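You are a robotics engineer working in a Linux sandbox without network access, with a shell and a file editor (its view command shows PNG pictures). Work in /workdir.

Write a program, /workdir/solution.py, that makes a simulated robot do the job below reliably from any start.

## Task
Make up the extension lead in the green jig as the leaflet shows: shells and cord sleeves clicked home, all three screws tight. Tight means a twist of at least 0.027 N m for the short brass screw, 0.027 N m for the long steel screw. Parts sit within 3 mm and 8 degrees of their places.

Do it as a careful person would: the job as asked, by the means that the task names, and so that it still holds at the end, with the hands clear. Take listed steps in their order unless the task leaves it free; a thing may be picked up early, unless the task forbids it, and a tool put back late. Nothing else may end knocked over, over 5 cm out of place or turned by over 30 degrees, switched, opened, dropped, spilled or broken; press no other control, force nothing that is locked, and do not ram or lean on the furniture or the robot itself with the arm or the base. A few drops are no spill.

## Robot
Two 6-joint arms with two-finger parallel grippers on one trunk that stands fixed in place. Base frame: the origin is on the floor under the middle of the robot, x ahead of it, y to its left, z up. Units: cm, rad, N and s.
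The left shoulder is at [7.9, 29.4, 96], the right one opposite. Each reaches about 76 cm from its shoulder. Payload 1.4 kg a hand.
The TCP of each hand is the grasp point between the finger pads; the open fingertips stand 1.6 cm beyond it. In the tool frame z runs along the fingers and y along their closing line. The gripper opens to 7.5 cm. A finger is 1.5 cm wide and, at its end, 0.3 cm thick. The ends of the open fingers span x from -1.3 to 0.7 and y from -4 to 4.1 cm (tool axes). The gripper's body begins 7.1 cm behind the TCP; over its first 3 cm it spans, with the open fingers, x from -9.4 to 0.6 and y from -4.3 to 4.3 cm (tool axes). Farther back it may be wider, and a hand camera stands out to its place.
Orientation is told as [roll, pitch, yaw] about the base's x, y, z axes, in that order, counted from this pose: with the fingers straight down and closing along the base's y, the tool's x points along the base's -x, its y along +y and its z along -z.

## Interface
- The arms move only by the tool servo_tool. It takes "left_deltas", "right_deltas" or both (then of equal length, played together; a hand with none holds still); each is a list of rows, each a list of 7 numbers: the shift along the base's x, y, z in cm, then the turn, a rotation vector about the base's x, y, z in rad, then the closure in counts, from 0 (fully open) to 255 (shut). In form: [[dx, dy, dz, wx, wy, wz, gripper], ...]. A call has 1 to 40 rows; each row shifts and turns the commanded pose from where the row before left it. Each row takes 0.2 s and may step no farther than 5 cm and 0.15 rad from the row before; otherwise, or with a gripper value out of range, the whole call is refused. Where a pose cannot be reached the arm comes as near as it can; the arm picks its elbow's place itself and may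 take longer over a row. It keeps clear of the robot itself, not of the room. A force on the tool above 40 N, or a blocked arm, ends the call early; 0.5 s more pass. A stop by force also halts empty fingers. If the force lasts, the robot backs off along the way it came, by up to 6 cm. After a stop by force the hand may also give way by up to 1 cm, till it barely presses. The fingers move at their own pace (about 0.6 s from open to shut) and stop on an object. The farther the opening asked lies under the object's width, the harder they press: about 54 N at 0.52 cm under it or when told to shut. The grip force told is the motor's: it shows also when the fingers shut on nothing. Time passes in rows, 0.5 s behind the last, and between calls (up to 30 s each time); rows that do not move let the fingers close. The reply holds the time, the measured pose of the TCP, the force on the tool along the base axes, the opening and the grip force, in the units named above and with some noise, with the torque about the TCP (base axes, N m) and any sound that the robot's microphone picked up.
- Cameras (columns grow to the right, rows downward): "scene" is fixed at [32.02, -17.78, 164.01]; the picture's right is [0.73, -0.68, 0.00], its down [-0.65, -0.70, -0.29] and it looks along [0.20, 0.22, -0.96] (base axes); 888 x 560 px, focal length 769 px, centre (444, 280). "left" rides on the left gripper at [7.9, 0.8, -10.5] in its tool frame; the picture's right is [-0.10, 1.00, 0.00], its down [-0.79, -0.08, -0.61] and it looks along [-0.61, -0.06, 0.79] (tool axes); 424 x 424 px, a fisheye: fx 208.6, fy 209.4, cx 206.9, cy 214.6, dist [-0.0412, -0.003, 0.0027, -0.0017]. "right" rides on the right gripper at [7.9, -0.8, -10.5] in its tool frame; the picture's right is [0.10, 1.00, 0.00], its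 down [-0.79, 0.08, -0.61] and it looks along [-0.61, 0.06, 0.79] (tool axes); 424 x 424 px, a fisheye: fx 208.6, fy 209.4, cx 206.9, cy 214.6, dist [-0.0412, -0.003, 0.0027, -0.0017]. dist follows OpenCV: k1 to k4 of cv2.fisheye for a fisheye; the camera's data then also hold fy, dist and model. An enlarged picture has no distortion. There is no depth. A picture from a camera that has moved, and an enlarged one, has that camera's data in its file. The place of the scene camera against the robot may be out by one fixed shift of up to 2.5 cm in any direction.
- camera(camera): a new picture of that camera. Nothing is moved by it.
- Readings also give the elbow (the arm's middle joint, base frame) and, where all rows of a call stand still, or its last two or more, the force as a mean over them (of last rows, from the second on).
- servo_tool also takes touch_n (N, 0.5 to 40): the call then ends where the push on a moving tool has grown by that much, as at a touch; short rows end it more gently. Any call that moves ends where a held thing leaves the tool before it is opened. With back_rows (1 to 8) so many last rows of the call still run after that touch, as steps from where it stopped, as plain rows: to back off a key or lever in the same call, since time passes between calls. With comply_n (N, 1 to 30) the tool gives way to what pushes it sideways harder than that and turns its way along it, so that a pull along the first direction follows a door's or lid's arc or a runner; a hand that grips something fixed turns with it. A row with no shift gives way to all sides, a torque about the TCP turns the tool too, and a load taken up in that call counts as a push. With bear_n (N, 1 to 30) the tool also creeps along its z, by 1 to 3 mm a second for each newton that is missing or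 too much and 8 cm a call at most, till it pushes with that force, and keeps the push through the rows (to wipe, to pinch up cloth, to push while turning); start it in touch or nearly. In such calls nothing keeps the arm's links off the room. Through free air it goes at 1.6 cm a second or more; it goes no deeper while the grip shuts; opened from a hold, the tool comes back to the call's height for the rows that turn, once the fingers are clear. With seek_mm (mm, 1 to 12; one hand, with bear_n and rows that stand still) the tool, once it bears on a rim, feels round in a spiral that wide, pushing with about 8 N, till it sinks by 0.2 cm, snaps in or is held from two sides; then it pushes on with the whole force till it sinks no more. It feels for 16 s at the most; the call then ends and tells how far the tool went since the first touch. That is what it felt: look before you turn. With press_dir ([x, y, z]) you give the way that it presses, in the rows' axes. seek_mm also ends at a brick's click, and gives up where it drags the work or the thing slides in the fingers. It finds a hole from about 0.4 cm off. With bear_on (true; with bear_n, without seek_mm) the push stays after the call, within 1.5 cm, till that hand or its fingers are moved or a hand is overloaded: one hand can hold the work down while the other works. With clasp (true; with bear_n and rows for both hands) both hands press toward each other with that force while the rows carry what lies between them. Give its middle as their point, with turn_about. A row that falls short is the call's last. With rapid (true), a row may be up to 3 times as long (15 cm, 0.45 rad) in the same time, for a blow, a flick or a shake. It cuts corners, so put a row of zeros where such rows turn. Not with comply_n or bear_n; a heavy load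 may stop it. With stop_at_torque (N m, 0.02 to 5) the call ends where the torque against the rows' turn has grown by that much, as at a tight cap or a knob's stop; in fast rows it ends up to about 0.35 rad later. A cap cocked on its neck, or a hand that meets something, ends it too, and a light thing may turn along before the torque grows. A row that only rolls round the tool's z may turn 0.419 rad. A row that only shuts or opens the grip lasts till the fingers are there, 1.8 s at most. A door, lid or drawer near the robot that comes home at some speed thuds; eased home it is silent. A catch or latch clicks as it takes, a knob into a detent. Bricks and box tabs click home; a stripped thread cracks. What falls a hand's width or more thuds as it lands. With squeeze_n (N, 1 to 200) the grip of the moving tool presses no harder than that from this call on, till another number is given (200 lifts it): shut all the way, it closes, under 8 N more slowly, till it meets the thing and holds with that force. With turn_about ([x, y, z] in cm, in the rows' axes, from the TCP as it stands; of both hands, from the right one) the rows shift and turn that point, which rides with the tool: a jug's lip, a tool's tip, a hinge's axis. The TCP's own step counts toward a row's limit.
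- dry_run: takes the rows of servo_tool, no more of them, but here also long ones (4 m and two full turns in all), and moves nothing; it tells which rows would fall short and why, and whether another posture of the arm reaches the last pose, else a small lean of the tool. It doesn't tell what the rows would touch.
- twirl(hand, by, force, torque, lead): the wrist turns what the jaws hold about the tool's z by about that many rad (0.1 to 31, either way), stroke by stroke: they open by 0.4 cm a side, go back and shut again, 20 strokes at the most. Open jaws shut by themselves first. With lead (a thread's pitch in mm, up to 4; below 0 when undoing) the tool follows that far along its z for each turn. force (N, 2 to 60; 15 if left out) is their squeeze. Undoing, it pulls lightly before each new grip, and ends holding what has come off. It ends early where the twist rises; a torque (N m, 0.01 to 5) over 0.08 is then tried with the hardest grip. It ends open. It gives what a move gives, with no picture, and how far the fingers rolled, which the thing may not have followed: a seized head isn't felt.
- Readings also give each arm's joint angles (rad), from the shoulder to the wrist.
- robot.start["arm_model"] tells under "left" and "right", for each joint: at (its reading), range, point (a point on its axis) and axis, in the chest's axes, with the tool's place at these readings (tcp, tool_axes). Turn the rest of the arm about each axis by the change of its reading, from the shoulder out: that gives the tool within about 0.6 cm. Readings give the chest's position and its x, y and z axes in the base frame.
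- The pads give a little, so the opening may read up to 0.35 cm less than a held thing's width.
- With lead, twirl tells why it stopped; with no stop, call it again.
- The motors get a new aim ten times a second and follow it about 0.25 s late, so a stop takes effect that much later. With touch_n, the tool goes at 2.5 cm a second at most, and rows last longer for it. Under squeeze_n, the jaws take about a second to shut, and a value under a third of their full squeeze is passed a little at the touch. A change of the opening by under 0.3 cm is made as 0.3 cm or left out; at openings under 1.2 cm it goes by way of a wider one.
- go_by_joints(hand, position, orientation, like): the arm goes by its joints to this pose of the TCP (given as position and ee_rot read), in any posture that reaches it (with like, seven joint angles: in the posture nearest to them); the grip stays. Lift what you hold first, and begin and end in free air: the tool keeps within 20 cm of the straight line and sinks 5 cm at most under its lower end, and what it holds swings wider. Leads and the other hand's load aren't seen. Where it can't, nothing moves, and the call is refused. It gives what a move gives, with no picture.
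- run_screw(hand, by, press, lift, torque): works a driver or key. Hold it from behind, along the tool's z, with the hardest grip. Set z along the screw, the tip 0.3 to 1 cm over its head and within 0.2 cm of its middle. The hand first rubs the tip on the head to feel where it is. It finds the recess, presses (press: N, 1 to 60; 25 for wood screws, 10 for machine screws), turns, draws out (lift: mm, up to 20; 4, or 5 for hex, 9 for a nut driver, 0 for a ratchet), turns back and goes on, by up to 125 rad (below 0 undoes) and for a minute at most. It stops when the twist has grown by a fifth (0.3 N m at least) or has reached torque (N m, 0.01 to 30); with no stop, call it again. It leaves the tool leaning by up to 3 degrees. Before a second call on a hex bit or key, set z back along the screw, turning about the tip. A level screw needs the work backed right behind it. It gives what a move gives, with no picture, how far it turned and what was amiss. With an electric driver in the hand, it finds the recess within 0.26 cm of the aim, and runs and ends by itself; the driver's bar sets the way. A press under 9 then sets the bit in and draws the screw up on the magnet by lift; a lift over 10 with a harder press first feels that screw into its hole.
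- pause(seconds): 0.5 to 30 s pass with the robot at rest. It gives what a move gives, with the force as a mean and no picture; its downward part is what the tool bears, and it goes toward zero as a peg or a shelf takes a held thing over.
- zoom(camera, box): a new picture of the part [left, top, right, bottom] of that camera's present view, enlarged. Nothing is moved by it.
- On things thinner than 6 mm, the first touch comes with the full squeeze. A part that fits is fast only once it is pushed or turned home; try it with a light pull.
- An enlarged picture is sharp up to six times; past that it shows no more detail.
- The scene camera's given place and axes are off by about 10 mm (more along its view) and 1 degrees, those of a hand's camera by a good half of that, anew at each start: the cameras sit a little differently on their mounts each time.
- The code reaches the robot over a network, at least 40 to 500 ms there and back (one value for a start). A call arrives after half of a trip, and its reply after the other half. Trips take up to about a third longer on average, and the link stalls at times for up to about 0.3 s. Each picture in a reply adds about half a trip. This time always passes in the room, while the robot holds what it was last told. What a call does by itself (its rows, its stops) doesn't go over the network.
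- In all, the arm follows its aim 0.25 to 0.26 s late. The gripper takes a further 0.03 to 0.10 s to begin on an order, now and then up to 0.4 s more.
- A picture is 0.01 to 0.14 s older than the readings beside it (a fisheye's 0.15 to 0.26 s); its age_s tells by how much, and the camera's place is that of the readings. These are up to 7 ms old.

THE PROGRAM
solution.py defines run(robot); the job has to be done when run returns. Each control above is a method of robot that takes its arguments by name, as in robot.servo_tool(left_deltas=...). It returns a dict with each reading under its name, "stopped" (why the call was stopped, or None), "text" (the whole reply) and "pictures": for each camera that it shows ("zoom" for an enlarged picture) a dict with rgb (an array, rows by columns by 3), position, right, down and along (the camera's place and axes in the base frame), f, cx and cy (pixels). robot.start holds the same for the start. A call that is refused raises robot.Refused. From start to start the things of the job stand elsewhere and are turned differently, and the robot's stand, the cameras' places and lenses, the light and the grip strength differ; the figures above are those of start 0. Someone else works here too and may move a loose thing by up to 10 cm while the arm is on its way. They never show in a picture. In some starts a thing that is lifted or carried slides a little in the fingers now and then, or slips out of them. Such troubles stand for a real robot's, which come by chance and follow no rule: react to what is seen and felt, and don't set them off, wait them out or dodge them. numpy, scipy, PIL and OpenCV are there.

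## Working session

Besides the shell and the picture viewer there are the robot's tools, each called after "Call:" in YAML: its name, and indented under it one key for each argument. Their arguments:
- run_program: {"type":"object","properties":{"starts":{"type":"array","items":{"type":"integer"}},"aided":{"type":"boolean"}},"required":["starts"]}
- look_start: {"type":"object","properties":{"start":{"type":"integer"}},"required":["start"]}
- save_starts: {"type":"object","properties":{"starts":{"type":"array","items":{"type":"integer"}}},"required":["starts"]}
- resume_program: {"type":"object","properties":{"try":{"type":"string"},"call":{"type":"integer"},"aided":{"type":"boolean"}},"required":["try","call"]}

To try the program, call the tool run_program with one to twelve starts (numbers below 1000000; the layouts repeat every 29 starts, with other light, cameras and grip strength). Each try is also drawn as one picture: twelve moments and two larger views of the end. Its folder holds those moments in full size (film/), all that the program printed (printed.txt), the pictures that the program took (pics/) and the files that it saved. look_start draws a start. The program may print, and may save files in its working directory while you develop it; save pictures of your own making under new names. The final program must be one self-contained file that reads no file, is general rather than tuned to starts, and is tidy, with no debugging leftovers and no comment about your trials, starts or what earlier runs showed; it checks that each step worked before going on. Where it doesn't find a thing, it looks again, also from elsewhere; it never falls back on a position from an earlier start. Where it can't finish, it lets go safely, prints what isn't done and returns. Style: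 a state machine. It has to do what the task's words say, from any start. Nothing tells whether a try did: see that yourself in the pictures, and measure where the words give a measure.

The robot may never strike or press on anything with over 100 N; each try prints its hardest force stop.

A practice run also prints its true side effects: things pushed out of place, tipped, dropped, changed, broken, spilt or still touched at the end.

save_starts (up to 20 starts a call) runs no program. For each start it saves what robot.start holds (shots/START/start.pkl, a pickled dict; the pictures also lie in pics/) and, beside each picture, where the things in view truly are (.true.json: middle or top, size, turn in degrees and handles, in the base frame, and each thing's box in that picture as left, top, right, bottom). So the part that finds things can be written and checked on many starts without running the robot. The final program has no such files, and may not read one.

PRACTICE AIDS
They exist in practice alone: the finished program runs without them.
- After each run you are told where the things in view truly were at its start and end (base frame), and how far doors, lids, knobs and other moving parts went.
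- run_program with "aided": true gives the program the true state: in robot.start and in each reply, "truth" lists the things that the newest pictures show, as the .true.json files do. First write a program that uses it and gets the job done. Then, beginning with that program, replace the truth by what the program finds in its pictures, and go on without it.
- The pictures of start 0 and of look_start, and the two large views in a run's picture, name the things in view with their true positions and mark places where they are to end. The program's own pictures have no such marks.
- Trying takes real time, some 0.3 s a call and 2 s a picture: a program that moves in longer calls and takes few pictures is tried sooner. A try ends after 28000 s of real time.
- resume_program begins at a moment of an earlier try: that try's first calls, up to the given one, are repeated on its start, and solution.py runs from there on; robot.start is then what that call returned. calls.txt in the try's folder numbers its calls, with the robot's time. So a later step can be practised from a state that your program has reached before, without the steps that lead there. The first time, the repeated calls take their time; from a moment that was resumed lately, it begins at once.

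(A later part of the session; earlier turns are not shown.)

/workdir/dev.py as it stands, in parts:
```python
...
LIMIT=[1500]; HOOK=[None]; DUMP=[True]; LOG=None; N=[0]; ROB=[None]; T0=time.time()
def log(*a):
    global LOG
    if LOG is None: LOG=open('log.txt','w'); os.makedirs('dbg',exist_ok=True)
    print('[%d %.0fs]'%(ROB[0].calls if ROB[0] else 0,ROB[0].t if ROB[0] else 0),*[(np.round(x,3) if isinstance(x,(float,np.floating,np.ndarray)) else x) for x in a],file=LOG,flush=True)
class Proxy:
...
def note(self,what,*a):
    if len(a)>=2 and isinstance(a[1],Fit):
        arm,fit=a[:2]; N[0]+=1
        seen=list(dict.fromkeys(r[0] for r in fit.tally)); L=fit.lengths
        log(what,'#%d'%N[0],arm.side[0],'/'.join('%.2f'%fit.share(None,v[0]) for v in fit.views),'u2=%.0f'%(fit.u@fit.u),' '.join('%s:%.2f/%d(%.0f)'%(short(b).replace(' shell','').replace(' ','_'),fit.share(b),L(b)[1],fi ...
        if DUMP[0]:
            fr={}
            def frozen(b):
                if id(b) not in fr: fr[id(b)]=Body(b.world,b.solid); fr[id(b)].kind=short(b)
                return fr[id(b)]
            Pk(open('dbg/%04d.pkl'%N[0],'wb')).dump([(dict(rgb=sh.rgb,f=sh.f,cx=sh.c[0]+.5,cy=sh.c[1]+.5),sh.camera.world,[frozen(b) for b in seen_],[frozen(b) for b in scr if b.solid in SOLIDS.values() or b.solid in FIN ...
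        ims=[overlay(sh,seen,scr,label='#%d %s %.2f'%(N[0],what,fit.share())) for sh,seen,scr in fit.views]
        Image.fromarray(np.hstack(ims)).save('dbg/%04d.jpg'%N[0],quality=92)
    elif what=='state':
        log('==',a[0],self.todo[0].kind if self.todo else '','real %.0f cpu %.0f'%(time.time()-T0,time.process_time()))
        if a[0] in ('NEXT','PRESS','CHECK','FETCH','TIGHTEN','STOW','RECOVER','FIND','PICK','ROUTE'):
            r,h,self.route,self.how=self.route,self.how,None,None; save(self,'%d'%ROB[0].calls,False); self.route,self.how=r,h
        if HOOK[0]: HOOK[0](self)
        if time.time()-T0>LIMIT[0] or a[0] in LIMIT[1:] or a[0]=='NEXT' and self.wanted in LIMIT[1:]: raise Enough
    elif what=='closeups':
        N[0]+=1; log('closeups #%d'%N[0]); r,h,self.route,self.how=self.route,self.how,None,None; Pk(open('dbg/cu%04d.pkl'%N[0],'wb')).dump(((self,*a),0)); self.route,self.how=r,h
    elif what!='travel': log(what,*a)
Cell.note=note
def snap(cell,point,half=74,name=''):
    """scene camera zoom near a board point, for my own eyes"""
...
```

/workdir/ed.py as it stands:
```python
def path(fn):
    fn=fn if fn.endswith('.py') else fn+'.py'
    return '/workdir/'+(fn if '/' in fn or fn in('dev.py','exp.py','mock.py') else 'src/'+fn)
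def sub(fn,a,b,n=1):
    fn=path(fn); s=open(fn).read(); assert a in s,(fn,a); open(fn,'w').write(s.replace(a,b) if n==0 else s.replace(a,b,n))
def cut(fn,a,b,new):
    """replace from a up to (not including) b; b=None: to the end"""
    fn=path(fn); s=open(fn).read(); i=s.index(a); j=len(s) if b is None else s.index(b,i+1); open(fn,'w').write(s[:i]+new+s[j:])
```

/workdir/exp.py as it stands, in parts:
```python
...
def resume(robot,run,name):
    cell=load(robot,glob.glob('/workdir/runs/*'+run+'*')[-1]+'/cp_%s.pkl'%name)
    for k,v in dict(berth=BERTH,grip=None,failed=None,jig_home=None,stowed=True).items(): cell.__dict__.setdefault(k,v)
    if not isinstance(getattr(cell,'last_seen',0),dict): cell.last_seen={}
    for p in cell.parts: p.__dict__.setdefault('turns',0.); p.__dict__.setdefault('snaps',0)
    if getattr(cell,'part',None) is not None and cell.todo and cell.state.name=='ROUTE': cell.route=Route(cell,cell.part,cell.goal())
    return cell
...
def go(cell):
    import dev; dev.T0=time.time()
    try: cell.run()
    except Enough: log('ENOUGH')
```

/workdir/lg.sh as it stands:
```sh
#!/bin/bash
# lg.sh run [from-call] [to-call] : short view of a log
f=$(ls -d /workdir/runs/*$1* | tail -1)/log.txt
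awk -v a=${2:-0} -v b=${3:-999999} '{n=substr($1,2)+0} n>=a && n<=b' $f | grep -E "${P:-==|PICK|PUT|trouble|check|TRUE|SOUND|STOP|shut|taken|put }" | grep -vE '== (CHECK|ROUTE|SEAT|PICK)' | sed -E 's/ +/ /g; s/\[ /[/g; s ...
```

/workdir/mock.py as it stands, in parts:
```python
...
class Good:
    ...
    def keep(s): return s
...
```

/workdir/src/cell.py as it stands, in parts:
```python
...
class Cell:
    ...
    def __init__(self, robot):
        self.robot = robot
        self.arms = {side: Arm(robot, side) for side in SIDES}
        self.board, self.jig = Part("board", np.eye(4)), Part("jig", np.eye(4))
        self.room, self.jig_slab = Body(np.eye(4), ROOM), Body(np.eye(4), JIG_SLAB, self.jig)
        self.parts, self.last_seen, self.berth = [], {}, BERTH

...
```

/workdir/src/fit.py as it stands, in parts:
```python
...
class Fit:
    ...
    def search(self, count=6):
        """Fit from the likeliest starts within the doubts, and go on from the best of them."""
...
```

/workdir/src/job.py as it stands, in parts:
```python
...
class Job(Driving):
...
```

```bash
cd /workdir
cat src/search.py src/detect.py
```

```text
from cell import *

# ---------------------------------------------------------------- getting to know the work place

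SEEKING = ((0.55, 0.5, 1.3, 1.1), (0.3, 0.5, 1.3, 1.1), (0.8, 0.5, 1.3, 1.1), (0.55, 0.2, 1.4, 1.1), (0.55, 0.7, 1.0, 1.0),
           (0.1, 0.3, 1.3, 1.0), (0.9, 0.3, 1.3, 1.0))
TILE, TILE_RADIUS = 8.0, 7.3
TILES = np.array([(x, y, 0) for x in np.arange(-52, 29, TILE) for y in np.arange(-10, 15, TILE)])


class Finder(Cell):
    def register(self, arm):
        """Calibrate the hand's camera and find the board with it."""
        if not any(self.calibrate_camera(arm) for _ in range(2)):
            arm.camera.T = arm.told_mount
            arm.camera.doubt((0.3, 0.3, 0.5, 0.008, 0.008, 0.008), anew=True)
        for turn, *rest in SEEKING:
            arm.follow([np.array([-SIDES[arm.side] * turn - 0.1 * (arm.side == "left"), *rest, 0, 0])])
            if self.find_board(arm):
                return
        raise Stuck("the %s camera does not find the jig" % arm.side)

    def learn_arm(self, arm, points):
        """Look at places on the board from several sides, so that the filter learns the arm's offsets."""
        rays = []
        for point in np.array(points, float):
            far = not rays
            _, T = self.vantage(arm, point, 26 if far else 21, rays)
            if T is not None:
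                self.go(arm, T)
                rays.append(unit(point - arm.camera.world[:3, 3]))
                self.look(arm, point, 13 if far else 9, search=True)

    def still(self, arm, point, radius):
        """A picture that keeps its place when the hand moves on, with what of the hands could stand in its way."""
        shot = arm.picture(point, radius)
        shot.camera.attach(None)
        shot.camera.doubt((0.06, 0.06, 0.08, 0.002, 0.002, 0.002))
        shot.wood = arm.wood
        shot.hands = [Body(b.world, b.solid) for b in self.screens if b not in self.things]
        return shot

    def scan(self, tiles):
        """A picture from above of each of these places."""
        shots, left = [], list(tiles)
        while left:
            first = min(left, key=lambda tile: tile[0])
            middle = np.mean([tile for tile in left if np.abs(tile - first).max() < 2.1 * TILE and tile[0] < first[0] + 1.1 * TILE], axis=0)
            views = [(*self.vantage(arm, point, distance, above=0.5), arm) for arm in self.arms.values() if arm.held is None
                     for point, distance in ((middle, 29), (first, 24))]
            views = [(cost + k % 2, T, arm) for k, (cost, T, arm) in enumerate(views) if T is not None]
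            if not views:
                left = [tile for tile in left if tile is not first]
                continue
            _, T, arm = min(views, key=lambda view: view[0])
            arm.grip(OPEN)
            self.go(arm, T)
            self.look(arm, np.clip(middle, (-27, -4, 0), (27, 4, 0)), 14)
            eye, rest = arm.camera.world[:3, 3], []
            hands = [(b.world, b.solid) for b in arm.fingers + self.other(arm).bodies]
            for tile in left:
                p = unit(apply(inv(arm.camera.world), tile))
                good = p[2] > 0.78 and unit(eye - tile)[2] > 0.8 and self.visible(eye, tile + box(-4.5, 4.5, -4.5, 4.5, 0, 0), hands) == 1
                if good or tile is first:
                    shots.append((tile, self.still(arm, tile, TILE_RADIUS)))
                else:
                    rest.append(tile)
            left = rest
        return shots
from plan import *

# ---------------------------------------------------------------- finding loose parts in a picture

METALS = {"rail": "brass", "prong": "brass", "brass screw": "brass", "steel screw": "steel"}
EVIDENCE = {"rail": 35, "prong": 32, "brass screw": 16, "steel screw": 14}
PAD = 110


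def disc(radius):
    return cv2.getStructuringElement(cv2.MORPH_ELLIPSE, (2 * int(radius) + 1,) * 2)


def silhouette(shot, bodies):
    mask = np.zeros(shot.rgb.shape[:2], np.uint8)
    back = inv(shot.camera.world)
    for corners in (apply(body.world, piece) for body in bodies for piece in body.solid.pieces):
        if apply(back, corners)[:, 2].min() > 1:
            cv2.fillConvexPoly(mask, cv2.convexHull(np.round(shot.project(corners) * 4).astype(np.int32)), 1, shift=2)
    return mask


def bins(normals):
    return np.round(np.arctan2(normals[:, 1], normals[:, 0]) / np.pi * 8).astype(int) % 8


def strange_edges(shot, outlined, covered):
    """At half size, for each of eight directions: the edges of the picture that no known thing accounts for."""
    gx, gy = (cv2.Sobel(shot.image, cv2.CV_32F, *d, ksize=3) / 8 for d in ((1, 0), (0, 1)))
    xx, xy, yy = (cv2.GaussianBlur((a * b).sum(2), (0, 0), 1.0) for a, b in ((gx, gx), (gx, gy), (gy, gy)))
    total = xx + yy + 2 * EDGE_CONTRAST ** 2
    known = np.zeros((8, *total.shape), np.uint8)
    for body in outlined:
        e = Edges(shot, body, outlined + covered, 3000)
        u, v = np.round(e.pixels).astype(int).T
        for k in (-1, 0, 1):
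            known[(bins(e.normals) + k) % 8, v, u] = 1
    hidden, maps = cv2.dilate(silhouette(shot, covered), disc(3)), []
    for k, angle in enumerate(np.arange(8) * np.pi / 4):
        match = np.maximum((xx - yy) * np.cos(angle) + 2 * xy * np.sin(angle), 0) / total
        match = np.where(cv2.dilate(known[k], disc(3)) | hidden, 0.03, match ** 2).astype(np.float32)
        maps.append(np.sqrt(cv2.GaussianBlur(match, (0, 0), 2.0)[::2, ::2]))
    return maps


def tint(shot, metal, point, covered):
    """At half size, from 0 to 1: how much the things near the point have that metal's colour."""
    red, yellow = np.moveaxis(chroma(cv2.GaussianBlur(shot.image, (0, 0), 0.8)[::2, ::2]) - shot.wood, 2, 0)
    if metal == "brass":
        plane = np.minimum(yellow - red - 0.02, 1.5 * yellow) / 0.13
    else:
        scale = shot.f / np.linalg.norm(point - shot.camera.world[:3, 3]) / 2
        thin = cv2.morphologyEx(red, cv2.MORPH_BLACKHAT, disc(0.7 * scale))
        plane = np.minimum(np.minimum(thin - 0.025, 0.03 - red), -0.05 - yellow) / 0.07
    return np.where(cv2.dilate(silhouette(shot, covered), disc(2))[::2, ::2], 0, np.tanh(np.maximum(plane, 0))).astype(np.float32)


def core(solid):
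    """Steps from the solid's middle along its length, with weights: positive inside it, negative just past its ends."""
    half = np.eye(3)[np.argmax(solid.high - solid.low)] * (solid.high - solid.middle)
    shares = np.r_[np.linspace(-0.85, 0.85, 12), np.outer(1 + np.array([0.3, 0.6]) / half.max(), (1, -1)).ravel()]
    return np.outer(shares, half), np.where(np.abs(shares) < 1, 1 / 12, -0.17)


def template(shot, solid, T, count=70):
    """Points of the solid's picture about its middle's, each with a map's number and a weight: edges, then inside and outside."""
    eye = apply(inv(T), shot.camera.world[:3, 3])
    index = solid.facing(eye)
    index = index[np.linspace(0, len(index) - 1, min(len(index), 2 * count)).astype(int)]
    index = index[~solid.hides(eye, solid.points[index])]
    points, middle = apply(T, solid.points[index]), shot.project(apply(T, solid.middle))
    pixels = shot.project(points)
    t = shot.project(points + 0.01 * solid.tangents[index] @ T[:3, :3].T) - pixels
    weights = np.linalg.norm(t, axis=1) * solid.weights[index]
    ray = eye - solid.points[index]
    weights *= np.where(((ray * solid.n1[index]).sum(1) > 0) == ((ray * solid.n2[index]).sum(1) > 0), 0.4, 1)
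    steps, signs = core(solid)
    return [(pixels - middle, bins(np.c_[-t[:, 1], t[:, 0]]), weights / weights.sum()),
            (shot.project(apply(T, solid.middle + steps)) - middle, np.full(len(steps), 8), signs)]


def matches(shot, maps, kind, tile, span, count):
    """The best few (score, pixel of the middle, rotation) for a kind of part within a span (cm) of the tile's middle."""
    solid = SOLIDS[kind]
    corners = shot.project(tile + box(-span, span, -span, span, 0, 0)) / 2
    low, high = (np.clip(c, 0, len(maps[0])).astype(int) for c in (corners.min(0), corners.max(0)))
    maps = np.pad(maps, ((0, 0), (PAD, PAD), (PAD, PAD)), constant_values=0.15)
    steps = int(2 * np.pi * solid.radius / 0.3)
    best, which, tried = np.zeros((high - low)[::-1], np.float32), np.zeros((high - low)[::-1], int), []
    if not best.size:
        return []

    def summed(offsets, numbers, weights):
        score = np.zeros_like(best)
        for (u, v), k, w in zip(np.clip(np.round(offsets / 2), -PAD, PAD).astype(int) + low + PAD, numbers, weights):
            cv2.scaleAdd(maps[k, v:v + best.shape[0], u:u + best.shape[1]], w, score, score)
        return score

    for R, yaw in product(rests(kind), np.arange(steps) * 2 * np.pi / steps):
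        edges, inside = template(shot, solid, pose(rz(yaw), tile) @ lying(kind, R))
        score = summed(*edges) * (np.maximum(summed(*inside), 0) + 0.05 if kind in METALS else 1)
        which[score > best] = len(tried)
        np.maximum(best, score, out=best)
        tried.append(rz(yaw) @ R)
    peaks = np.argwhere(best >= cv2.dilate(best, np.ones((13, 13), np.uint8)))
    peaks = sorted(map(tuple, peaks), key=lambda p: -best[p])[:count]
    return [(float(best[p]), 2.0 * (low + p[::-1]), tried[which[p]]) for p in peaks]


def metal_share(shot, part, screens):
    """How much of the part's picture has the colour of its metal."""
    if part.kind not in METALS:
        return 1.0
    inside = cv2.erode(silhouette(shot, [part]), disc(2))[::2, ::2] > 0
    return tint(shot, METALS[part.kind], part.middle, screens)[inside].mean() if inside.any() else 0.0


def unlike(kind, turns):
    """Those of the turns that differ for a part of this kind."""
    return [A for k, A in enumerate(turns) if not any(np.allclose(A, B @ S[:3, :3]) for B in turns[:k] for S in likenesses(kind))]


def propped_guesses(kind, R, point, shots, screens):
    """The ways in which a metal part could lie along the line in space that has its colour in all the pictures."""
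    solid, random = SOLIDS[kind], np.random.default_rng(0)
    planes = [cv2.GaussianBlur(tint(shot, METALS[kind], point, screens), (0, 0), 3) for shot in shots]
    steps, weights = core(solid)
    mean, spread = np.r_[point, R @ unit(steps[0])], np.array([0.5, 0.5, 0.5, 0.25, 0.25, 0.4])
    for _ in range(8):
        lines = mean + spread * random.normal(size=(1500, 6))
        points = lines[:, None, :3] + (steps @ unit(steps[0]))[:, None] * unit(lines[:, None, 3:])
        score = sum(shot.sample(shot.project(points) / 2, plane) @ weights for shot, plane in zip(shots, planes))
        best = lines[np.argsort(-score)[:80]]
        best[:, 3:] = unit(best[:, 3:])
        mean, spread = best.mean(0), best.std(0)
    frame = rz(np.arctan2(mean[4], mean[3])) @ ry(-np.arcsin(unit(mean[3:])[2]))
    along = np.eye(3) if steps[0, 0] else ry(np.pi / 2)
    turns = [frame @ rz(flip) @ rx(roll) @ along for flip, roll in product((0, np.pi), np.arange(8) * np.pi / 4)]
    return [Part(kind, pose(turn, mean[:3] - turn @ solid.middle)).doubt((0.15, 0.12, 0.12, 0.25, 0.1, 0.1), pose(frame, mean[:3]))
            for turn in unlike(kind, turns)]


class Detecting(Planner):
    def resting(self, kind, R, point, ray, height):
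        """A part, turned like that, on the line of sight through the point, with the doubt that the ground there leaves."""
        solid = SOLIDS[kind]
        rest = lying(kind, R)
        under = apply(rest, solid.outline[::len(solid.outline) // 60]) * (1.1, 1.1, 0)
        lift, low, high = apply(rest, solid.middle)[2], 0.0, 0.0
        for _ in range(3):
            middle = point + ray * ((low + high) / 2 + lift - point[2]) / ray[2]
            levels = height(middle + under)
            low, high = levels.min(), levels.max()
        part = Part(kind, shift(*middle - (0, 0, lift)) @ rest)
        step = 0.4 * (high - low)
        tilt = 0.03 + min(step / solid.radius, 0.25)
        part.doubt((0.2, 0.2, 0.04, tilt, tilt, 0.05 + 0.1 / solid.radius), pose(None, middle))
        return part.doubt((0, 0, step, 0, 0, 0), pose(rot(np.cross(UP, -ray)), middle))

    def clues(self, kind, shots):
        """Guesses (rotation, point, line of sight) at where a part of that kind lies, the likeliest first."""
        found, height = [], self.heights()
        for tile, shot in shots:
            covered = [b for b in self.parts if b.parent is None or b.parent.solid in SOLIDS.values()] + shot.hands
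            plane = tint(shot, METALS.get(kind), tile, covered)
            if kind not in METALS or cv2.blur(plane, (4, 4)).max() > 0.4:
                maps = strange_edges(shot, [self.board, self.jig], covered) + [plane]
                for score, pixel, R in matches(shot, maps, kind, tile, TILE / 2 + 0.3, 3):
                    ray = unit(shot.rays(pixel))
                    point = self.resting(kind, R, shot.on_level(pixel, 0), ray, height).middle
                    if point[1] > TABLE_EDGE - 0.5 and score > (0.12 if kind in METALS else 0.33):
                        found.append((score, R, point, ray))
        self.note("clues", kind, [(int(100 * c[0]), *map(int, c[2][:2])) for c in sorted(found, key=lambda clue: -clue[0])[:6]])
        return [clue[1:] for clue in sorted(found, key=lambda clue: -clue[0])]

    def close_ups(self, part):
        """Pictures of a part's place from near by: from above, and from two other sides."""
        rays, point = [], part.middle
        points = apply(part.world, part.solid.outline[::len(part.solid.outline) // 20]) + 0.15 * UP
        for _ in range(3):
            views = [(*self.vantage(arm, point, 16 + part.solid.radius, rays, points=points), arm) for arm in self.arms.values() if arm.held is None]
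            _, T, arm = min(views, key=lambda view: view[0] + 0.3 * (np.abs(view[2].q - PARKED).max() < 0.1))
            if T is None:
                return
            arm.grip(OPEN)
            self.go(arm, T)
            self.look(arm, np.clip(point, (-35, -9, 0), (35, 9, 0)), 9)
            rays.append(unit(point - arm.camera.world[:3, 3]))
            yield self.still(arm, point, part.solid.radius + 1.4)

    def best_pose(self, guesses, shots):
        """The evidence for the best of the guessed parts, and that part, fitted to the pictures."""
        cameras = [shot.camera for shot in shots[1:]]

        def views(part):
            return [(shot, [part], self.obstacles(self.room, self.jig_slab) + shot.hands) for shot in shots]

        tried = []
        for part in guesses:
            whole = Fit(views(part), [part] + cameras)
            fit = Fit(views(part)[:1], [part]).search(3).keep()
            tried.append((fit.evidence() - 0.4 * fit.u @ fit.u, part, whole))
        best = []
        for _, part, whole in sorted(tried, key=lambda t: -t[0])[:4]:
            for view in views(part)[1:]:
                part.cov = part.cov * 3
                Fit([view], [part, view[0].camera]).search(3).keep()
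            whole.adopt().solve((2.5, 1.6, 1.0))
            best.append((whole.evidence() - 0.4 * whole.u @ whole.u, part, whole, whole.u))
            whole.undo()
            for camera, root in zip(cameras, whole.roots[1:]):
                camera.cov = root @ root.T
        evidence, part, whole, u = max(best, key=lambda t: t[0])
        whole.set(u)
        self.note("examined", self.arms["left"], whole, [int(t[0]) for t in best])
        T = part.T
        whole.undo()
        part.T = T
        part.doubt((0.08, 0.08, 0.06, 0.05, 0.05, 0.03), pose(None, part.middle), anew=True)
        return evidence / len(shots), part

    def level_guesses(self, kind, R, point, ray):
        """The ways in which a part could lie level at a clue, along the line that the clue's rotation gives it."""
        height = self.heights()
        yaw = next(np.arctan2(*(R @ rest.T)[1::-1, 0]) for rest in rests(kind) if (R @ rest.T)[2, 2] > 0.999)
        return [self.resting(kind, turn, point, ray, height)
                for turn in unlike(kind, [rz(yaw + flip) @ rest for rest, flip in product(rests(kind), (0, np.pi))])]

    def recognise(self, kind, clue, shots):
        """The part, level or propped up, if the close pictures bear out the clue; else None."""
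        screens = self.obstacles(self.room, self.jig_slab, self.board, self.jig)
        found = [(0, None)]
        for propped in (False, True)[:1 + (kind in METALS)]:
            guesses = propped_guesses(kind, *clue[:2], shots, screens) if propped else self.level_guesses(kind, *clue)
            evidence, part = self.best_pose(guesses, shots)
            colour = np.mean([metal_share(shot, part, screens) for shot in shots])
            self.note("found", kind, evidence, colour, twist(part.T))
            if colour > 0.3:
                found.append((evidence / EVIDENCE.get(kind, 50), part))
            if colour < 0.1 or found[-1][0] > 0.7:
                break
        evidence, part = max(found, key=lambda f: f[0])
        return part if evidence > 0.35 else None

    def examine(self, kind, clue):
        shots = list(self.close_ups(self.level_guesses(kind, *clue)[0]))
        self.note("closeups", kind, clue, shots)
        return self.recognise(kind, clue, shots) if len(shots) > 1 else None

    def seek(self, part):
        """Forget a part that has been moved, and look for it round the place where it was thought to be."""
        part.attach(None)
        self.parts.remove(part)
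        self.last_seen[part.kind] = part.middle * (1, 1, 0)
        self.locate(part.kind, self.scan([self.last_seen[part.kind]]))

    def revisit(self, part):
        """Look closely at a part that may have been disturbed, and seek it if it is not about where it was."""
        part.attach(None)
        self.parts.remove(part)
        shots, before = list(self.close_ups(part)), part.T
        part.doubt((0.2, 0.2, 0.1, 0.08, 0.08, 0.1), pose(None, part.middle), anew=True)
        found = len(shots) > 1 and self.best_pose([part], shots)[0] > 0.6 * EVIDENCE.get(part.kind, 50)
        self.parts.append(part)
        if not found:
            part.T = before
            self.seek(part)

    def locate(self, kind, shots, count=1):
        """Add up to that many parts of the kind to the known ones, by the clues in the pictures."""
        found, tried = [], []
        for R, point, ray in self.clues(kind, shots):
            if len(found) == count or len(tried) > count + 5:
                break
            if all(np.linalg.norm(point - old) > 0.8 for old in tried) and all(b.solid.distance(apply(inv(b.T), [point]))[0] > 0.35 for b in found):
                tried.append(point)
                part = self.examine(kind, (R, point, ray))
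                if part is not None:
                    found.append(part)
                    self.parts.append(part)
        return found
```

```bash
cd /workdir; cat src/plan.py; sed -n 1,79p src/grips.py
```

```text
from passing import *

# ---------------------------------------------------------------- choosing grips and ways

MAP_CORNER, MAP_CELL = np.array([-60.0, -22.0]), 0.2
PASS_COST, STAGE_COST = 0.8, 1.6


class Goal:
    """The seats of a part on another body, the height above them at which it enters, and those at which it may be let go."""

    def __init__(self, onto, seats, mouth, drops):
        self.onto, self.seats, self.mouth, self.drops = onto, seats, mouth, np.arange(drops[0], drops[1] + 0.01, 0.1)


def reach(arm, P, grip):
    """What a grip on a part at P costs at the least."""
    return np.inf if grip.T[:3, 2] @ P[2, :3] > -0.4 else strain(arm, P @ grip.T, raised(P @ grip.T, HOVER))


class Planner(Passing):
    def heights(self, *but):
        """A function that tells the height of the highest known thing at each point."""
        grid = np.full((220, 500), TABLE_Z, np.float32)
        pieces = [apply(b.world, piece) for b in self.obstacles(self.room, *but) for piece in b.solid.pieces]
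        for corners in sorted(pieces, key=lambda c: c[:, 2].max()):
            outline = cv2.convexHull(np.round((corners[:, :2] - MAP_CORNER) / MAP_CELL).astype(np.int32))
            cv2.fillConvexPoly(grid, outline, float(corners[:, 2].max()))

        def height(points):
            cells = np.clip(np.round((np.asarray(points)[..., :2] - MAP_CORNER) / MAP_CELL).astype(int), 0, (499, 219))
            return grid[cells[..., 1], cells[..., 0]]
        return height

    def stages(self, part, R):
        """Poses, each with a cost, in which the part could lie, resting like that, free and level on the board or the jig."""
        height, rest = self.heights(part), lying(part.kind, R)
        half = apply(rest, part.solid.corners).max(0)[:2]
        grid = np.array(list(product(*(np.linspace(-1, 1, int(4 * h) + 8) for h in half), [0])))
        spots = np.array(list(product(np.arange(-29, 4.1, 0.5), np.arange(-9, 6.1, 0.5), [0])))
        spots[:, 2] = height(spots)
        spots = spots[(np.abs(spots[:, 2]) < 0.1) | (np.abs(spots[:, 2] - JIG_SEAT) < 0.1)]

        def levels(size, yaw):
            return height(spots[:, None] + (grid * np.r_[size, 0]) @ rz(yaw).T) - spots[:, 2:]

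        poses = []
        for yaw in np.radians(np.arange(0, 180, 30)):
            around = [levels(half + margin, yaw) for margin in (0.3, 0.7, 1.1, 1.5)]
            room = sum((level.max(1) < 0.05) * (0.5 + 0.5 * (level.min(1) > -0.05)) for level in around)
            room *= np.abs(levels(np.maximum(0.7 * half, np.minimum(half + 0.6, 1.2)), yaw)).max(1) < 0.05
            cost, taken = 0.3 * (4 - room) + 0.2 * (spots[:, 2] < 1), []
            for k in np.argsort(cost)[:np.count_nonzero(room)]:
                if room[k] and len(taken) < 5 and all(np.linalg.norm(spots[k] - spot) > 6 for spot in taken):
                    taken.append(spots[k])
                    poses += [(cost[k], pose(rz(yaw + turn), spots[k]) @ rest) for turn in (0, np.pi)]
        return poses

    def set_down(self, arm):
        """Lay the held part on a free place, however it lies between the fingers."""
        part, options = arm.held, []
        places = sorted(self.stages(part, rests(part.kind)[0]), key=lambda place: place[0])[:40:2]
        for (cost, P), yaw, pitch in product(places, np.radians(np.arange(0, 360, 45)), PITCHES):
            T = pose(rz(yaw) @ DOWN @ ry(pitch))
            corners = [apply(*pair) for pair in ((T @ part.T, part.solid.corners), (T, FINGERS[1].corners))]
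            middle, ground = apply(T @ part.T, part.solid.middle), apply(P, part.solid.corners)[:, 2].min()
            lowest = np.vstack(corners)[:, 2].min()
            T = shift(*(apply(P, part.solid.middle) - middle)[:2], ground + 0.2 - lowest) @ T
            options.append((cost + middle[2] - lowest, T))

        def judge(item):
            cost, T = item
            cost += strain(arm, T, raised(T, HOVER))
            return cost < np.inf and gap(arm.solids(T, arm.width + 1.2, True), self.obstacles(), 0.1) >= 0.1 and (cost, T)

        T = cheapest([(option[0], option) for option in options], judge)[1]
        if T is None:
            raise Stuck("there is no place for the %s" % part.kind)
        self.go(arm, raised(T, HOVER))
        arm.set_on(T, within=0.25)
        self.let_go(arm, arm.width + 1.2)

    def cramp(self, part):
        """A cost for what stands round a part, and for there being no hold on it."""
        height, corners = self.heights(part), apply(part.world, part.solid.outline[::len(part.solid.outline) // 30])
        around = np.array([rz(k * np.pi / 4)[0] * margin for k in range(8) for margin in (0.3, 0.6, 0.9, 1.2)])
        held = any(self.hold(arm, part, part.world, grip, PICK_DROPS[-1:]) for arm, grip in product(self.arms.values(), GRIPS[part.kind]))
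        return 6 * np.mean(height(corners[:, None] + around) > corners[:, 2].min() + 0.15) + 1.5 * (not held)

    def shove(self, part, loose):
        """Push a part, or a loose one beside it, along the ground till there is more room round it; tells which it pushed."""
        def judge(item):
            cost, body, way, steps = item
            things, points = self.obstacles(body), apply(body.world, body.solid.outline)

            def fits_at(arm, T):
                room = min(gap(arm.solids(raised(T, z), 0.0), things + [body], 0.2) for z in (0.15, 0.8))
                return room > 0.03 and min(room, *(gap(arm.solids(step @ T, 0.0), things, 0.2) for step in steps[2::2]))

            back = np.r_[body.middle[:2], height(body.middle) + 0.06] + way * ((points - body.middle) @ way).min()
            turns = np.arctan2(way[1], way[0]) + np.radians([90, 180, 270])
            for aside, behind in product((0, 0.3, -0.3, 0.55, -0.55), (0.55, 0.9)):
                extra, how = self.fingertip(back + aside * np.cross(UP, way) - behind * way, turns, fits_at)
                if how is not None:
                    return cost + 0.3 * extra + 0.5 * abs(aside), (body, way * (steps[-1][:3, 3] @ way + behind - 0.3), *how)
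            return None

        options, height = [], self.heights(*loose)
        for body in (b for b in loose if b is part or gap([(part.world, part.solid)], [b], 1.0) < 1.0):
            start, things = body.T, self.obstacles(body)
            along = start[:3, 2] if "screw" in body.kind else start[:3, 0]
            for turn, length in product(np.arange(8) * np.pi / 4, (1.5, 2.7, 4.2)):
                way = rz(turn) @ unit(along * (1, 1, 0))
                steps = [shift(*t * way + 0.12 * UP) for t in np.arange(0, length + 0.1, 0.3)]
                rooms = [gap([(step @ start, body.solid)], things, 0.1) for step in steps]
                track = body.middle + np.outer(np.arange(0, length + 0.8, 0.3), way)
                if min(rooms) > rooms[0] - 0.03 and np.ptp(height(track)) < 0.1 and track[-1, 1] > min(TABLE_EDGE + 1, track[0, 1]):
                    body.T = shift(*length * way) @ start
                    cost = self.cramp(part) + 0.08 * length + 0.3 * abs(np.sin(2 * turn))
                    options.append((cost, (cost, body, way, steps)))
                    body.T = start
        best = cheapest(options, judge, patience=3)[1]
        if best is None:
            raise Stuck("the fingers cannot get at the %s" % part.kind)
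        body, way, arm, T, point = best
        self.note("shove", body.kind, way, arm.side, T[:3, 0], T[:3, 2])
        T = self.come_over(arm, T, point, body)
        arm.set_on(raised(T, -0.1), point)
        T = shift(*(T - arm.T)[:2, 3], 0) @ arm.T
        for share in np.linspace(0, 1, int(np.linalg.norm(way) / 0.5) + 2)[1:]:
            arm.settle(shift(*share * way) @ T, point, within=(0.15, 0.15, 0.1), angle=0.04, tries=2)
        arm.nudge(-0.4 * unit(way))
        arm.rise(HOVER)
        body.T = shift(*way / 2) @ body.T
        return body


class Route:
    """Finds the cheapest way for a part to its goal: with one grip, from hand to hand, or by laying it down between."""

    def __init__(self, cell, part, goal):
        self.cell, self.part, self.goal = cell, part, goal
        self.pairs = list(product(cell.arms.values(), GRIPS[part.kind]))
        self.finish, self.passing, self.least, self.stages = map(cache, (self.finish, self.passing, self.least, self.stages))

    def least(self, arm, grip):
        return min(reach(arm, self.goal.onto.world @ seat, grip) for seat in self.goal.seats)

    def bound(self, arm, grip):
        return min(self.least(arm, grip), PASS_COST + 0.5)

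    def finish(self, arm, grip):
        """The cost, and the Hold and the seat, for seating the part with this grip."""
        def judge(seat):
            hold = self.cell.hold(arm, self.part, self.goal.onto.world @ seat, grip, self.goal.drops)
            return hold and (hold.cost, (hold, seat))

        return cheapest([(reach(arm, self.goal.onto.world @ seat, grip), seat) for seat in self.goal.seats], judge)

    def passing(self, giver, give, need=0.4):
        """The cost and the Meeting for passing the part to a grip with which the other hand can seat it."""
        taker = self.cell.other(giver)

        def judge(item):
            grip, S = item
            cost = PASS_COST + grip.cost + self.finish(taker, grip)[0]
            meeting = cost < np.inf and self.cell.meeting(self.part, giver, give, Grip(S @ grip.T, grip.width), need)
            return meeting and (cost + meeting.cost, meeting)

        options = [(PASS_COST + 0.5 + grip.cost + self.least(taker, grip) + 0.5 * abs((S @ grip.T)[:3, 2] @ give.T[:3, 2]), (grip, S))
                   for grip, S in product(GRIPS[self.part.kind], likenesses(self.part.kind))]
        return cheapest(options, judge)

    def onward(self, arm, grip):
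        cost = self.finish(arm, grip)[0]
        return cost if cost < PASS_COST + 1 else min(cost, self.passing(arm, grip)[0])

    def taking(self, P):
        """The cost and the Hold for taking the part at P, so that it need not be laid down again."""
        def judge(pair):
            hold = self.cell.hold(pair[0], self.part, P, pair[1], PICK_DROPS)
            return hold and (hold.cost + pair[1].cost + self.onward(*pair), hold)

        options = [(grip.cost + reach(arm, P, grip), (arm, grip)) for arm, grip in self.pairs]
        return cheapest([(cost + self.bound(*pair), pair) for cost, pair in options if cost < np.inf], judge)

    def stages(self, k):
        """Places where the part could lie in its k-th way, each with a lower bound of what it costs from there."""
        found = []
        for cost, P in self.cell.stages(self.part, rests(self.part.kind)[k]):
            options = [(grip.cost + reach(arm, P, grip), (arm, grip)) for arm, grip in self.pairs if grip.cost < 1.2]
            options = [(own + self.bound(*pair), (own, pair)) for own, pair in options if own < np.inf]
            found.append((cost, cheapest(options, lambda item: (item[0] + self.onward(*item[1]), item))[0], P))
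        return found

    def laying(self, arm, grip, limit=np.inf):
        """The cost, and the Hold and the part's pose, for laying it down from this grip where it can be taken better."""
        def judge(item):
            cost, P, S = item
            hold = self.cell.hold(arm, self.part, P @ S, grip, np.arange(0, 0.7, 0.1))
            return hold and (STAGE_COST + cost + hold.cost + self.taking(P)[0], (hold, P @ S))

        options = []
        for k, R in enumerate(rests(self.part.kind)):
            S = min(likenesses(self.part.kind), key=lambda S: (R @ S[:3, :3] @ grip.T[:3, 2])[2])
            if (R @ S[:3, :3] @ grip.T[:3, 2])[2] < -0.5:
                options += [(STAGE_COST + cost + ahead + reach(arm, P @ S, grip), (cost, P, S)) for cost, ahead, P in self.stages(k)]
        return cheapest(options, judge, limit, 3)

    def first_hold(self):
        """The cost, and the Hold with which to take the part where it lies (or None)."""
        P = self.part.world
        cost, best = self.taking(P)
        if cost > STAGE_COST + 0.8:
            for arm in self.cell.arms.values():
                options = sorted(((grip.cost + reach(arm, P, grip), grip) for grip in GRIPS[self.part.kind]), key=lambda o: o[0])
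                holds = filter(None, (self.cell.hold(arm, self.part, P, grip, PICK_DROPS) for bound, grip in options if bound < np.inf))
                for hold in islice(holds, 3):
                    own = hold.cost + hold.grip.cost
                    cost, best = min((cost, best), (own + self.laying(arm, hold.grip, cost - own)[0], hold), key=lambda o: o[0])
        self.cell.note("route", self.part.kind, cost)
        return cost, best

    def next_step(self, arm):
        """What to do with the held part: ("SEAT", (Hold, seat)), ("PASS", Meeting) or ("LAY", (Hold, pose))."""
        present, meant = arm.present_grip(), arm.meant_grip
        near = np.linalg.norm(twist(inv(meant.T) @ present.T) * (1, 1, 1, 2, 2, 2)) < 0.25
        for grip in [meant, present][::1 if near else -1]:
            steps = [("SEAT", *self.finish(arm, grip))]
            if steps[0][1] > PASS_COST + 1.5:
                steps.append(("PASS", *self.passing(arm, grip, 0.4 if grip is meant else 0.15)))
                steps.append(("LAY", *self.laying(arm, grip, min(step[1] for step in steps) - 0.7)))
            name, cost, how = min(steps, key=lambda step: step[1])
            self.cell.note("step", name, cost, near)
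            if cost < np.inf:
                return name, how
        raise Stuck("the %s cannot be taken on as it is held" % self.part.kind)
from arm import *

# ---------------------------------------------------------------- ways to hold each part

FINGER_OUTLINE = np.array([(EDGE_X, -1.0), (EDGE_X, 1.46), (0.54, TIP_Z), (-0.45, TIP_Z), (-0.95, 1.08)])
PITCHES, STEEP = np.radians([0, -12, 12, -24, 24, -34, 34]), np.radians([-24, -32, -40, -46])


def pad_point(pitch, depth):
    """The middle of the finger's pad (tool axes) at that height over the finger's lowest corner."""
    down, side = np.array([-np.sin(pitch), np.cos(pitch)]), np.array([np.cos(pitch), np.sin(pitch)])
    rim = np.vstack([np.linspace(a, b, 40) for a, b in zip(FINGER_OUTLINE[:-1], FINGER_OUTLINE[1:])])
    level = (rim @ down).max() - depth
    under = rim[rim @ down >= level] @ side
    x, z = level * down + (under.min() + under.max()) / 2 * side
    return np.array([x, 0, z])


def pinches(middles, half, across, downs, depth, cost=0.0, pitches=PITCHES, rolls=(0,), flips=(1, -1)):
    """Grips on a block-shaped place of a part; the fingers reach that deep past the face they come in by."""
    axes = {"x": np.eye(3)[0], "y": np.eye(3)[1], "z": np.eye(3)[2]}
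    width = 2 * np.dot(half, axes[across])
    for middle, name, flip, roll, pitch in product(middles, downs.split(), flips, np.radians(rolls), pitches):
        y, z = flip * axes[across], axes[name[1]] * (1 if name[0] == "+" else -1)
        reach = max(depth, 0.3 + width / 2 * abs(np.sin(roll))) if roll else depth
        point = middle + z * (0.55 * reach - abs(np.dot(half, z)))
        R = np.c_[np.cross(y, z), y, z] @ rx(roll) @ ry(pitch)
        yield Grip(pose(R, point - R @ pad_point(pitch, 0.45 * reach)), width, cost + 1.5 * (pitch - 0.1) ** 2 + 9 * abs(roll))


def shell_grips(xs, half, depth):
    middles = [(x, 0, half[2]) for x in xs]
    return [*pinches(middles, half, "y", "-z", depth, rolls=(0, -4, 4, -8, 8, -13, 13)), *pinches(middles, half, "y", "+z", depth, 0.5),
            *pinches(middles, half, "z", "-y +y", 0.9, 0.5)]


def screw_grips(shank, depth):
    head, half, wide = [(0, 0, -0.13)], (0.27, 0.27, 0.13), np.radians([0, -12, 12, -24, 24, -36, 34, -48])
    return [*pinches(head, half, "y", "-z", depth, 0, wide, flips=(1,)), *pinches([(0, 0, -0.17)], half, "y", "-x", 0.46, 0, np.radians([-36, -42])),
            *pinches([(0, 0, -shank)], (0.145, 0.145, 0.4), "y", "-x", 0.26), *pinches(head, half, "y", "-x", 0.46, 0.5)]


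def prong_grips():
    pin, block = [(-0.35, 0, 0.15), (-0.6, 0, 0.15)], [(1.0, 0, 0.0)]
    return [*pinches(pin, (0.6, 0.2, 0.2), "y", "-z +z", 0.34), *pinches(block, (0.35, 0.25, 0.35), "y", "-z +z", 0.52, 0.3),
            *pinches(block, (0.35, 0.25, 0.35), "z", "-y +y", 0.38, 0.3), *pinches(pin, (0.6, 0.2, 0.2), "z", "-y +y", 0.34, 0.4)]


def rail_grips():
    clips, half = [(x, 0, 0.0) for x in (0, -2.8, 2.8)], (0.4, 0.21, 0.555)
    grips = [*pinches(clips, half, "y", "-z +z", 0.4), *pinches(clips, half, "z", "-y +y", 0.33)]
    for grip in grips:
        grip.cost += 0.15 * abs(grip.T[0, 3])
    return grips


def sleeve_grips():
    half = (0.6, 0.44, 0.45)
    return [*pinches([(0.55, 0, 0)], half, "y", "-z", 0.62), *pinches([(0.9, 0, 0)], half, "y", "-z", 0.62, 0.6),
            *pinches([(1.25, 0, 0)], half, "y", "+z", 0.62, 0.5),
            *pinches([(1.25, 0, 0)], half, "z", "-y +y", 0.62, 0.5)]


GRIPS = {
    "cream lower shell": [*shell_grips((0, -2.4, 2.4), (0.6, 1.83, 0.45), 0.62),
                          *pinches([(x, 0, 0.45) for x in BLOCK_SCREWS], (0.38, 0.38, 0.45), "x", "-z", 0.5, 0.5, STEEP)],
    "cream upper shell": shell_grips((0, -2.4, 2.4), (0.6, 1.85, 0.565), 0.75),
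    "white lower shell": [*shell_grips((-0.55, -0.25), (0.6, 1.37, 0.34), 0.48),
                          *pinches([(PLUG_SCREW, 0, 0.34)], (0.38, 0.38, 0.34), "x", "-z", 0.38, 0.5, STEEP)],
    "white upper shell": shell_grips((-0.55, -0.25), (0.6, 1.37, 0.34), 0.5),
    "black sleeve": sleeve_grips(), "white sleeve": sleeve_grips(), "prong": prong_grips(), "rail": rail_grips(),
    "steel screw": screw_grips(1.45, 0.42), "brass screw": screw_grips(1.17, 0.38),
    "jig": [*pinches([(x, BLOCK_Y, 2.3) for x in (4.1, -4.1)], (0.2, 2.3, 0.5), "y", "-z", 0.85)],
}


def shun(kind, failed):
    """Make the grips dearer that are like one that has failed."""
    for grip in GRIPS.get(kind, ()):
```

```bash
cd /workdir; df -h . | tail -1; du -sh runs; for r in 058 059 060 061; do echo "--- $r"; P='trouble|== (FIND|SHOVE)|clues|found|check' W=170 ./lg.sh $r | head -24; done
```

```text
/dev/vda        252G  5.5G   76G   7% /
3.9G	runs
--- 058
[826] check cream upper shell [0.027 0.005 0.179 0.007 -0.004 0.003]
[954] check white upper shell [0.023 -0.039 0.206 0.018 -0.031 -0.058]
[1118] trouble the steel screw is not where it was
[1283] check steel screw [0.066 -0.017 -0.226 -0.017 0.019 0.002]
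[1283] == FIND steel screw real 593 cpu 205
[1292] clues steel screw [(35, 0, -5), (34, 0, -5), (34, 0, -5), (28, -4, 0), (26, -4, 2), (21, 0, 7)]
[1304] found steel screw -0.0 0.782 [-0.101 -5.581 1.062 -1.957 -0.311 -2.131]
[1304] found steel screw -9.865 0.687 [0.608 -4.324 1.7 -0.332 1.308 0.215]
[1316] found steel screw 4.053 0.391 [-0.194 -5.521 1.613 0.027 -0.781 0.097]
[1316] found steel screw 0.877 0.68 [1.853 -5.481 0.889 -0.17 1.813 0.361]
[1329] found steel screw 0.636 0.271 [-5.156 0.067 1.77 1.136 -1.154 1.288]
[1329] found steel screw -7.87 0.638 [-5.122 0.661 3.619 -0.708 0.649 1.707]
[1342] found steel screw -5.745 0.654 [-5.731 2.822 1.786 0.045 -1.489 0.041]
[1342] found steel screw -12.941 0.67 [-4.746 1.87 1.693 0.807 1.728 -0.468]
[1355] found steel screw 0.0 0.0 [1.416 6.949 0.287 1.958 -0.31 2.132]
[1374] clues steel screw [(50, 8, 3), (43, 8, -1), (36, 0, -5), (35, 0, -5), (33, 0, -5), (31, 0, -5)]
[1386] found steel screw -1.394 0.49 [7.215 3.096 1.899 0.47 -1.224 -0.094]
[1386] found steel screw -1.774 0.873 [8.624 3.595 1.574 1.856 0.689 -2.325]
[1398] found steel screw -7.758 0.367 [9.15 -2.231 1.429 2.041 -0.174 2.231]
[1398] found steel screw -7.704 0.441 [6.957 -2.356 1.277 -2.278 -0.608 1.656]
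[1410] found steel screw 0.246 0.948 [-1.021 -5.982 1.416 0.008 -1.573 -0.001]
[1410] found steel screw 0.863 0.693 [-1.004 -5.479 1.179 -1.413 0.382 2.43 ]
[1422] found steel screw -10.134 0.603 [0.185 -5.904 1.785 1.928 -0.37 2.084]
[1422] found steel screw -0.785 0.0 [-0.391 -4.156 1.821 -2.032 -0.012 2.201]
--- 059
[809] check cream upper shell [0.001 0.02 0.176 0.012 -0. -0.003]
[868] check white upper shell [-0.013 0.02 0.233 0.014 0.006 -0.004]
[1039] check steel screw [0.089 -0.005 0.079 -0.018 0.055 0.003]
[1067] trouble the arms are in each other's way
[1084] trouble the arms are in each other's way
[1194] trouble the arms are in each other's way
[1195] trouble the arms are in each other's way
[1196] trouble the arms are in each other's way
[1197] trouble the arms are in each other's way
[1198] trouble the arms are in each other's way
[1199] trouble the arms are in each other's way
[1200] trouble the arms are in each other's way
--- 060
[1180] check steel screw [-0.041 -0.016 -0.211 0.004 -0.019 -0.004]
[1180] == SHOVE brass screw real 489 cpu 111
[1225] == SHOVE brass screw real 535 cpu 122
[1268] == FIND brass screw real 583 cpu 132
--- 061
[1268] == FIND brass screw real 188 cpu 3
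[1272] clues brass screw [(41, -27, -2)]
[1284] found brass screw 20.741 0.877 [-28.534 -1.899 0.349 -0.013 -1.455 -0.517]
[1284] == SHOVE brass screw real 209 cpu 12
[1322] clues brass screw [(43, -27, -2)]
[1334] found brass screw 16.137 0.609 [-28.52 -1.757 0.289 -0.399 -1.392 -0.085]
[1334] == SHOVE brass screw real 261 cpu 28
[1363] clues brass screw [(36, -27, -2)]
[1375] found brass screw 20.161 0.872 [-28.374 -1.884 0.289 -0.156 -1.437 -0.164]
[1488] check brass screw [-0.015 -0.059 0.038 -0.006 -0.008 0.006]
[2010] trouble the steel screw does not come tight
[2470] trouble the steel screw does not come tight
```

```bash
cd /workdir; python3 - <<'E'
from ed import *
sub('cell',"self.parts, self.last_seen, self.berth = [], {}, BERTH","self.parts, self.last_seen, self.false_leads, self.berth = [], {}, [], BERTH")
sub('detect',"                        found.append((score, R, point, ray))\n","                        refuted = sum(old == kind and np.linalg.norm(point - place) < 0.8 for old, place in self.false_leads)\n                        found.append((score * 0.4 ** refuted, R, point, ray))\n")
sub('detect',"""                if part is not None:
                    found.append(part)
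                    self.parts.append(part)
""","""                if part is None:
                    self.false_leads.append((kind, point))
                else:
                    found.append(part)
                    self.parts.append(part)
""")
sub('exp.py',"stowed=True)","stowed=True,false_leads=[])")
sub('exp.py',"    except Enough: log('ENOUGH')","    except Enough: log('ENOUGH')\n    except Exception:\n        import traceback; log('CRASH',traceback.format_exc())")
sub('dev.py',"    elif what!='travel': log(what,*a)","    elif what!='travel':\n        log(what,*a)\n        if what=='trouble' and 'is to be seen' in str(a[0]) or time.time()-T0>LIMIT[0]+400: raise Enough")
E
cat > full.sh <<'E'
#!/bin/bash
# full.sh [extra python] : solution.py for whole runs with dev hooks
cat > /workdir/solution.py <<X
import sys; sys.path.insert(0,'/workdir')
from exp import *
def run(robot):
    DUMP[0]=False
    $1
    go(Job(Proxy(robot)))
X
E
chmod +x full.sh
cat > build.py <<'E'
"""src/*.py -> final.py (one file, no dev hooks)"""
import re,ast,sys
ORDER='kin fit parts hand arm grips cell search handling passing plan detect driving job'.split()
imports,body=set(),[]
for name in ORDER:
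    lines=open('/workdir/src/%s.py'%name).read().split('\n'); keep=[]
    for l in lines:
        if re.match(r'(from|import) ',l):
            if not any(l=='from %s import *'%m for m in ORDER): imports.add(l)
        elif re.match(r'\s*self\.(cell\.)?note\(',l): continue
        else: keep.append(l)
    body.append('\n'.join(keep).strip('\n'))
text='\n\n\n'.join(body)+'\n'
text=re.sub(r'    def note\(self, \*what\):\n.*\n\n','',text)
std=sorted(i for i in imports if not re.search('numpy|cv2|scipy',i)); ext=sorted((i for i in imports if i not in std),key=lambda i:(i.startswith('from'),i))
head=open('/workdir/src/HEAD.txt').read()
text=head+'\n'.join(std)+'\n\n'+'\n'.join(ext)+'\n\n'+text
assert 'note(' not in text
ast.parse(text)
open(sys.argv[1] if len(sys.argv)>1 else '/workdir/final.py','w').write(text); print(len(text.split('\n')),'lines')
E
cat > src/HEAD.txt <<'E'
"""Makes up the extension lead in the green jig, as the leaflet shows, and tightens its three screws.

The hand cameras place the arms and the parts by fitting the edges of solid models to their pictures.
A state machine (Job, at the end) takes the leaflet's steps in order and checks each before it goes on.
Lengths are in cm; poses are 4 x 4 matrices in the work board's frame unless told otherwise.
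"""
E
python3 build.py; head -30 final.py; python3 -m pyflakes final.py 2>&1 | head; ./full.sh "LIMIT[:]=[6600]"
```

```text
2931 lines
"""Makes up the extension lead in the green jig, as the leaflet shows, and tightens its three screws.

The hand cameras place the arms and the parts by fitting the edges of solid models to their pictures.
A state machine (Job, at the end) takes the leaflet's steps in order and checks each before it goes on.
Lengths are in cm; poses are 4 x 4 matrices in the work board's frame unless told otherwise.
"""
from collections import namedtuple
from contextlib import suppress
from enum import Enum
from functools import cache
from itertools import islice, product

import cv2
import numpy as np
from scipy.spatial import ConvexHull
from scipy.spatial.transform import Rotation

# ---------------------------------------------------------------- rigid motions


def rot(v):
    """Rotation matrix of a rotation vector."""
    x, y, z = float(v[0]), float(v[1]), float(v[2])
    a = (x * x + y * y + z * z) ** 0.5
    if a < 1e-12:
        return np.eye(3)
    K = np.array([[0, -z, y], [z, 0, -x], [-y, x, 0]]) / a
    return np.eye(3) + np.sin(a) * K + (1 - np.cos(a)) * K @ K


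python3.13: No module named pyflakes
```

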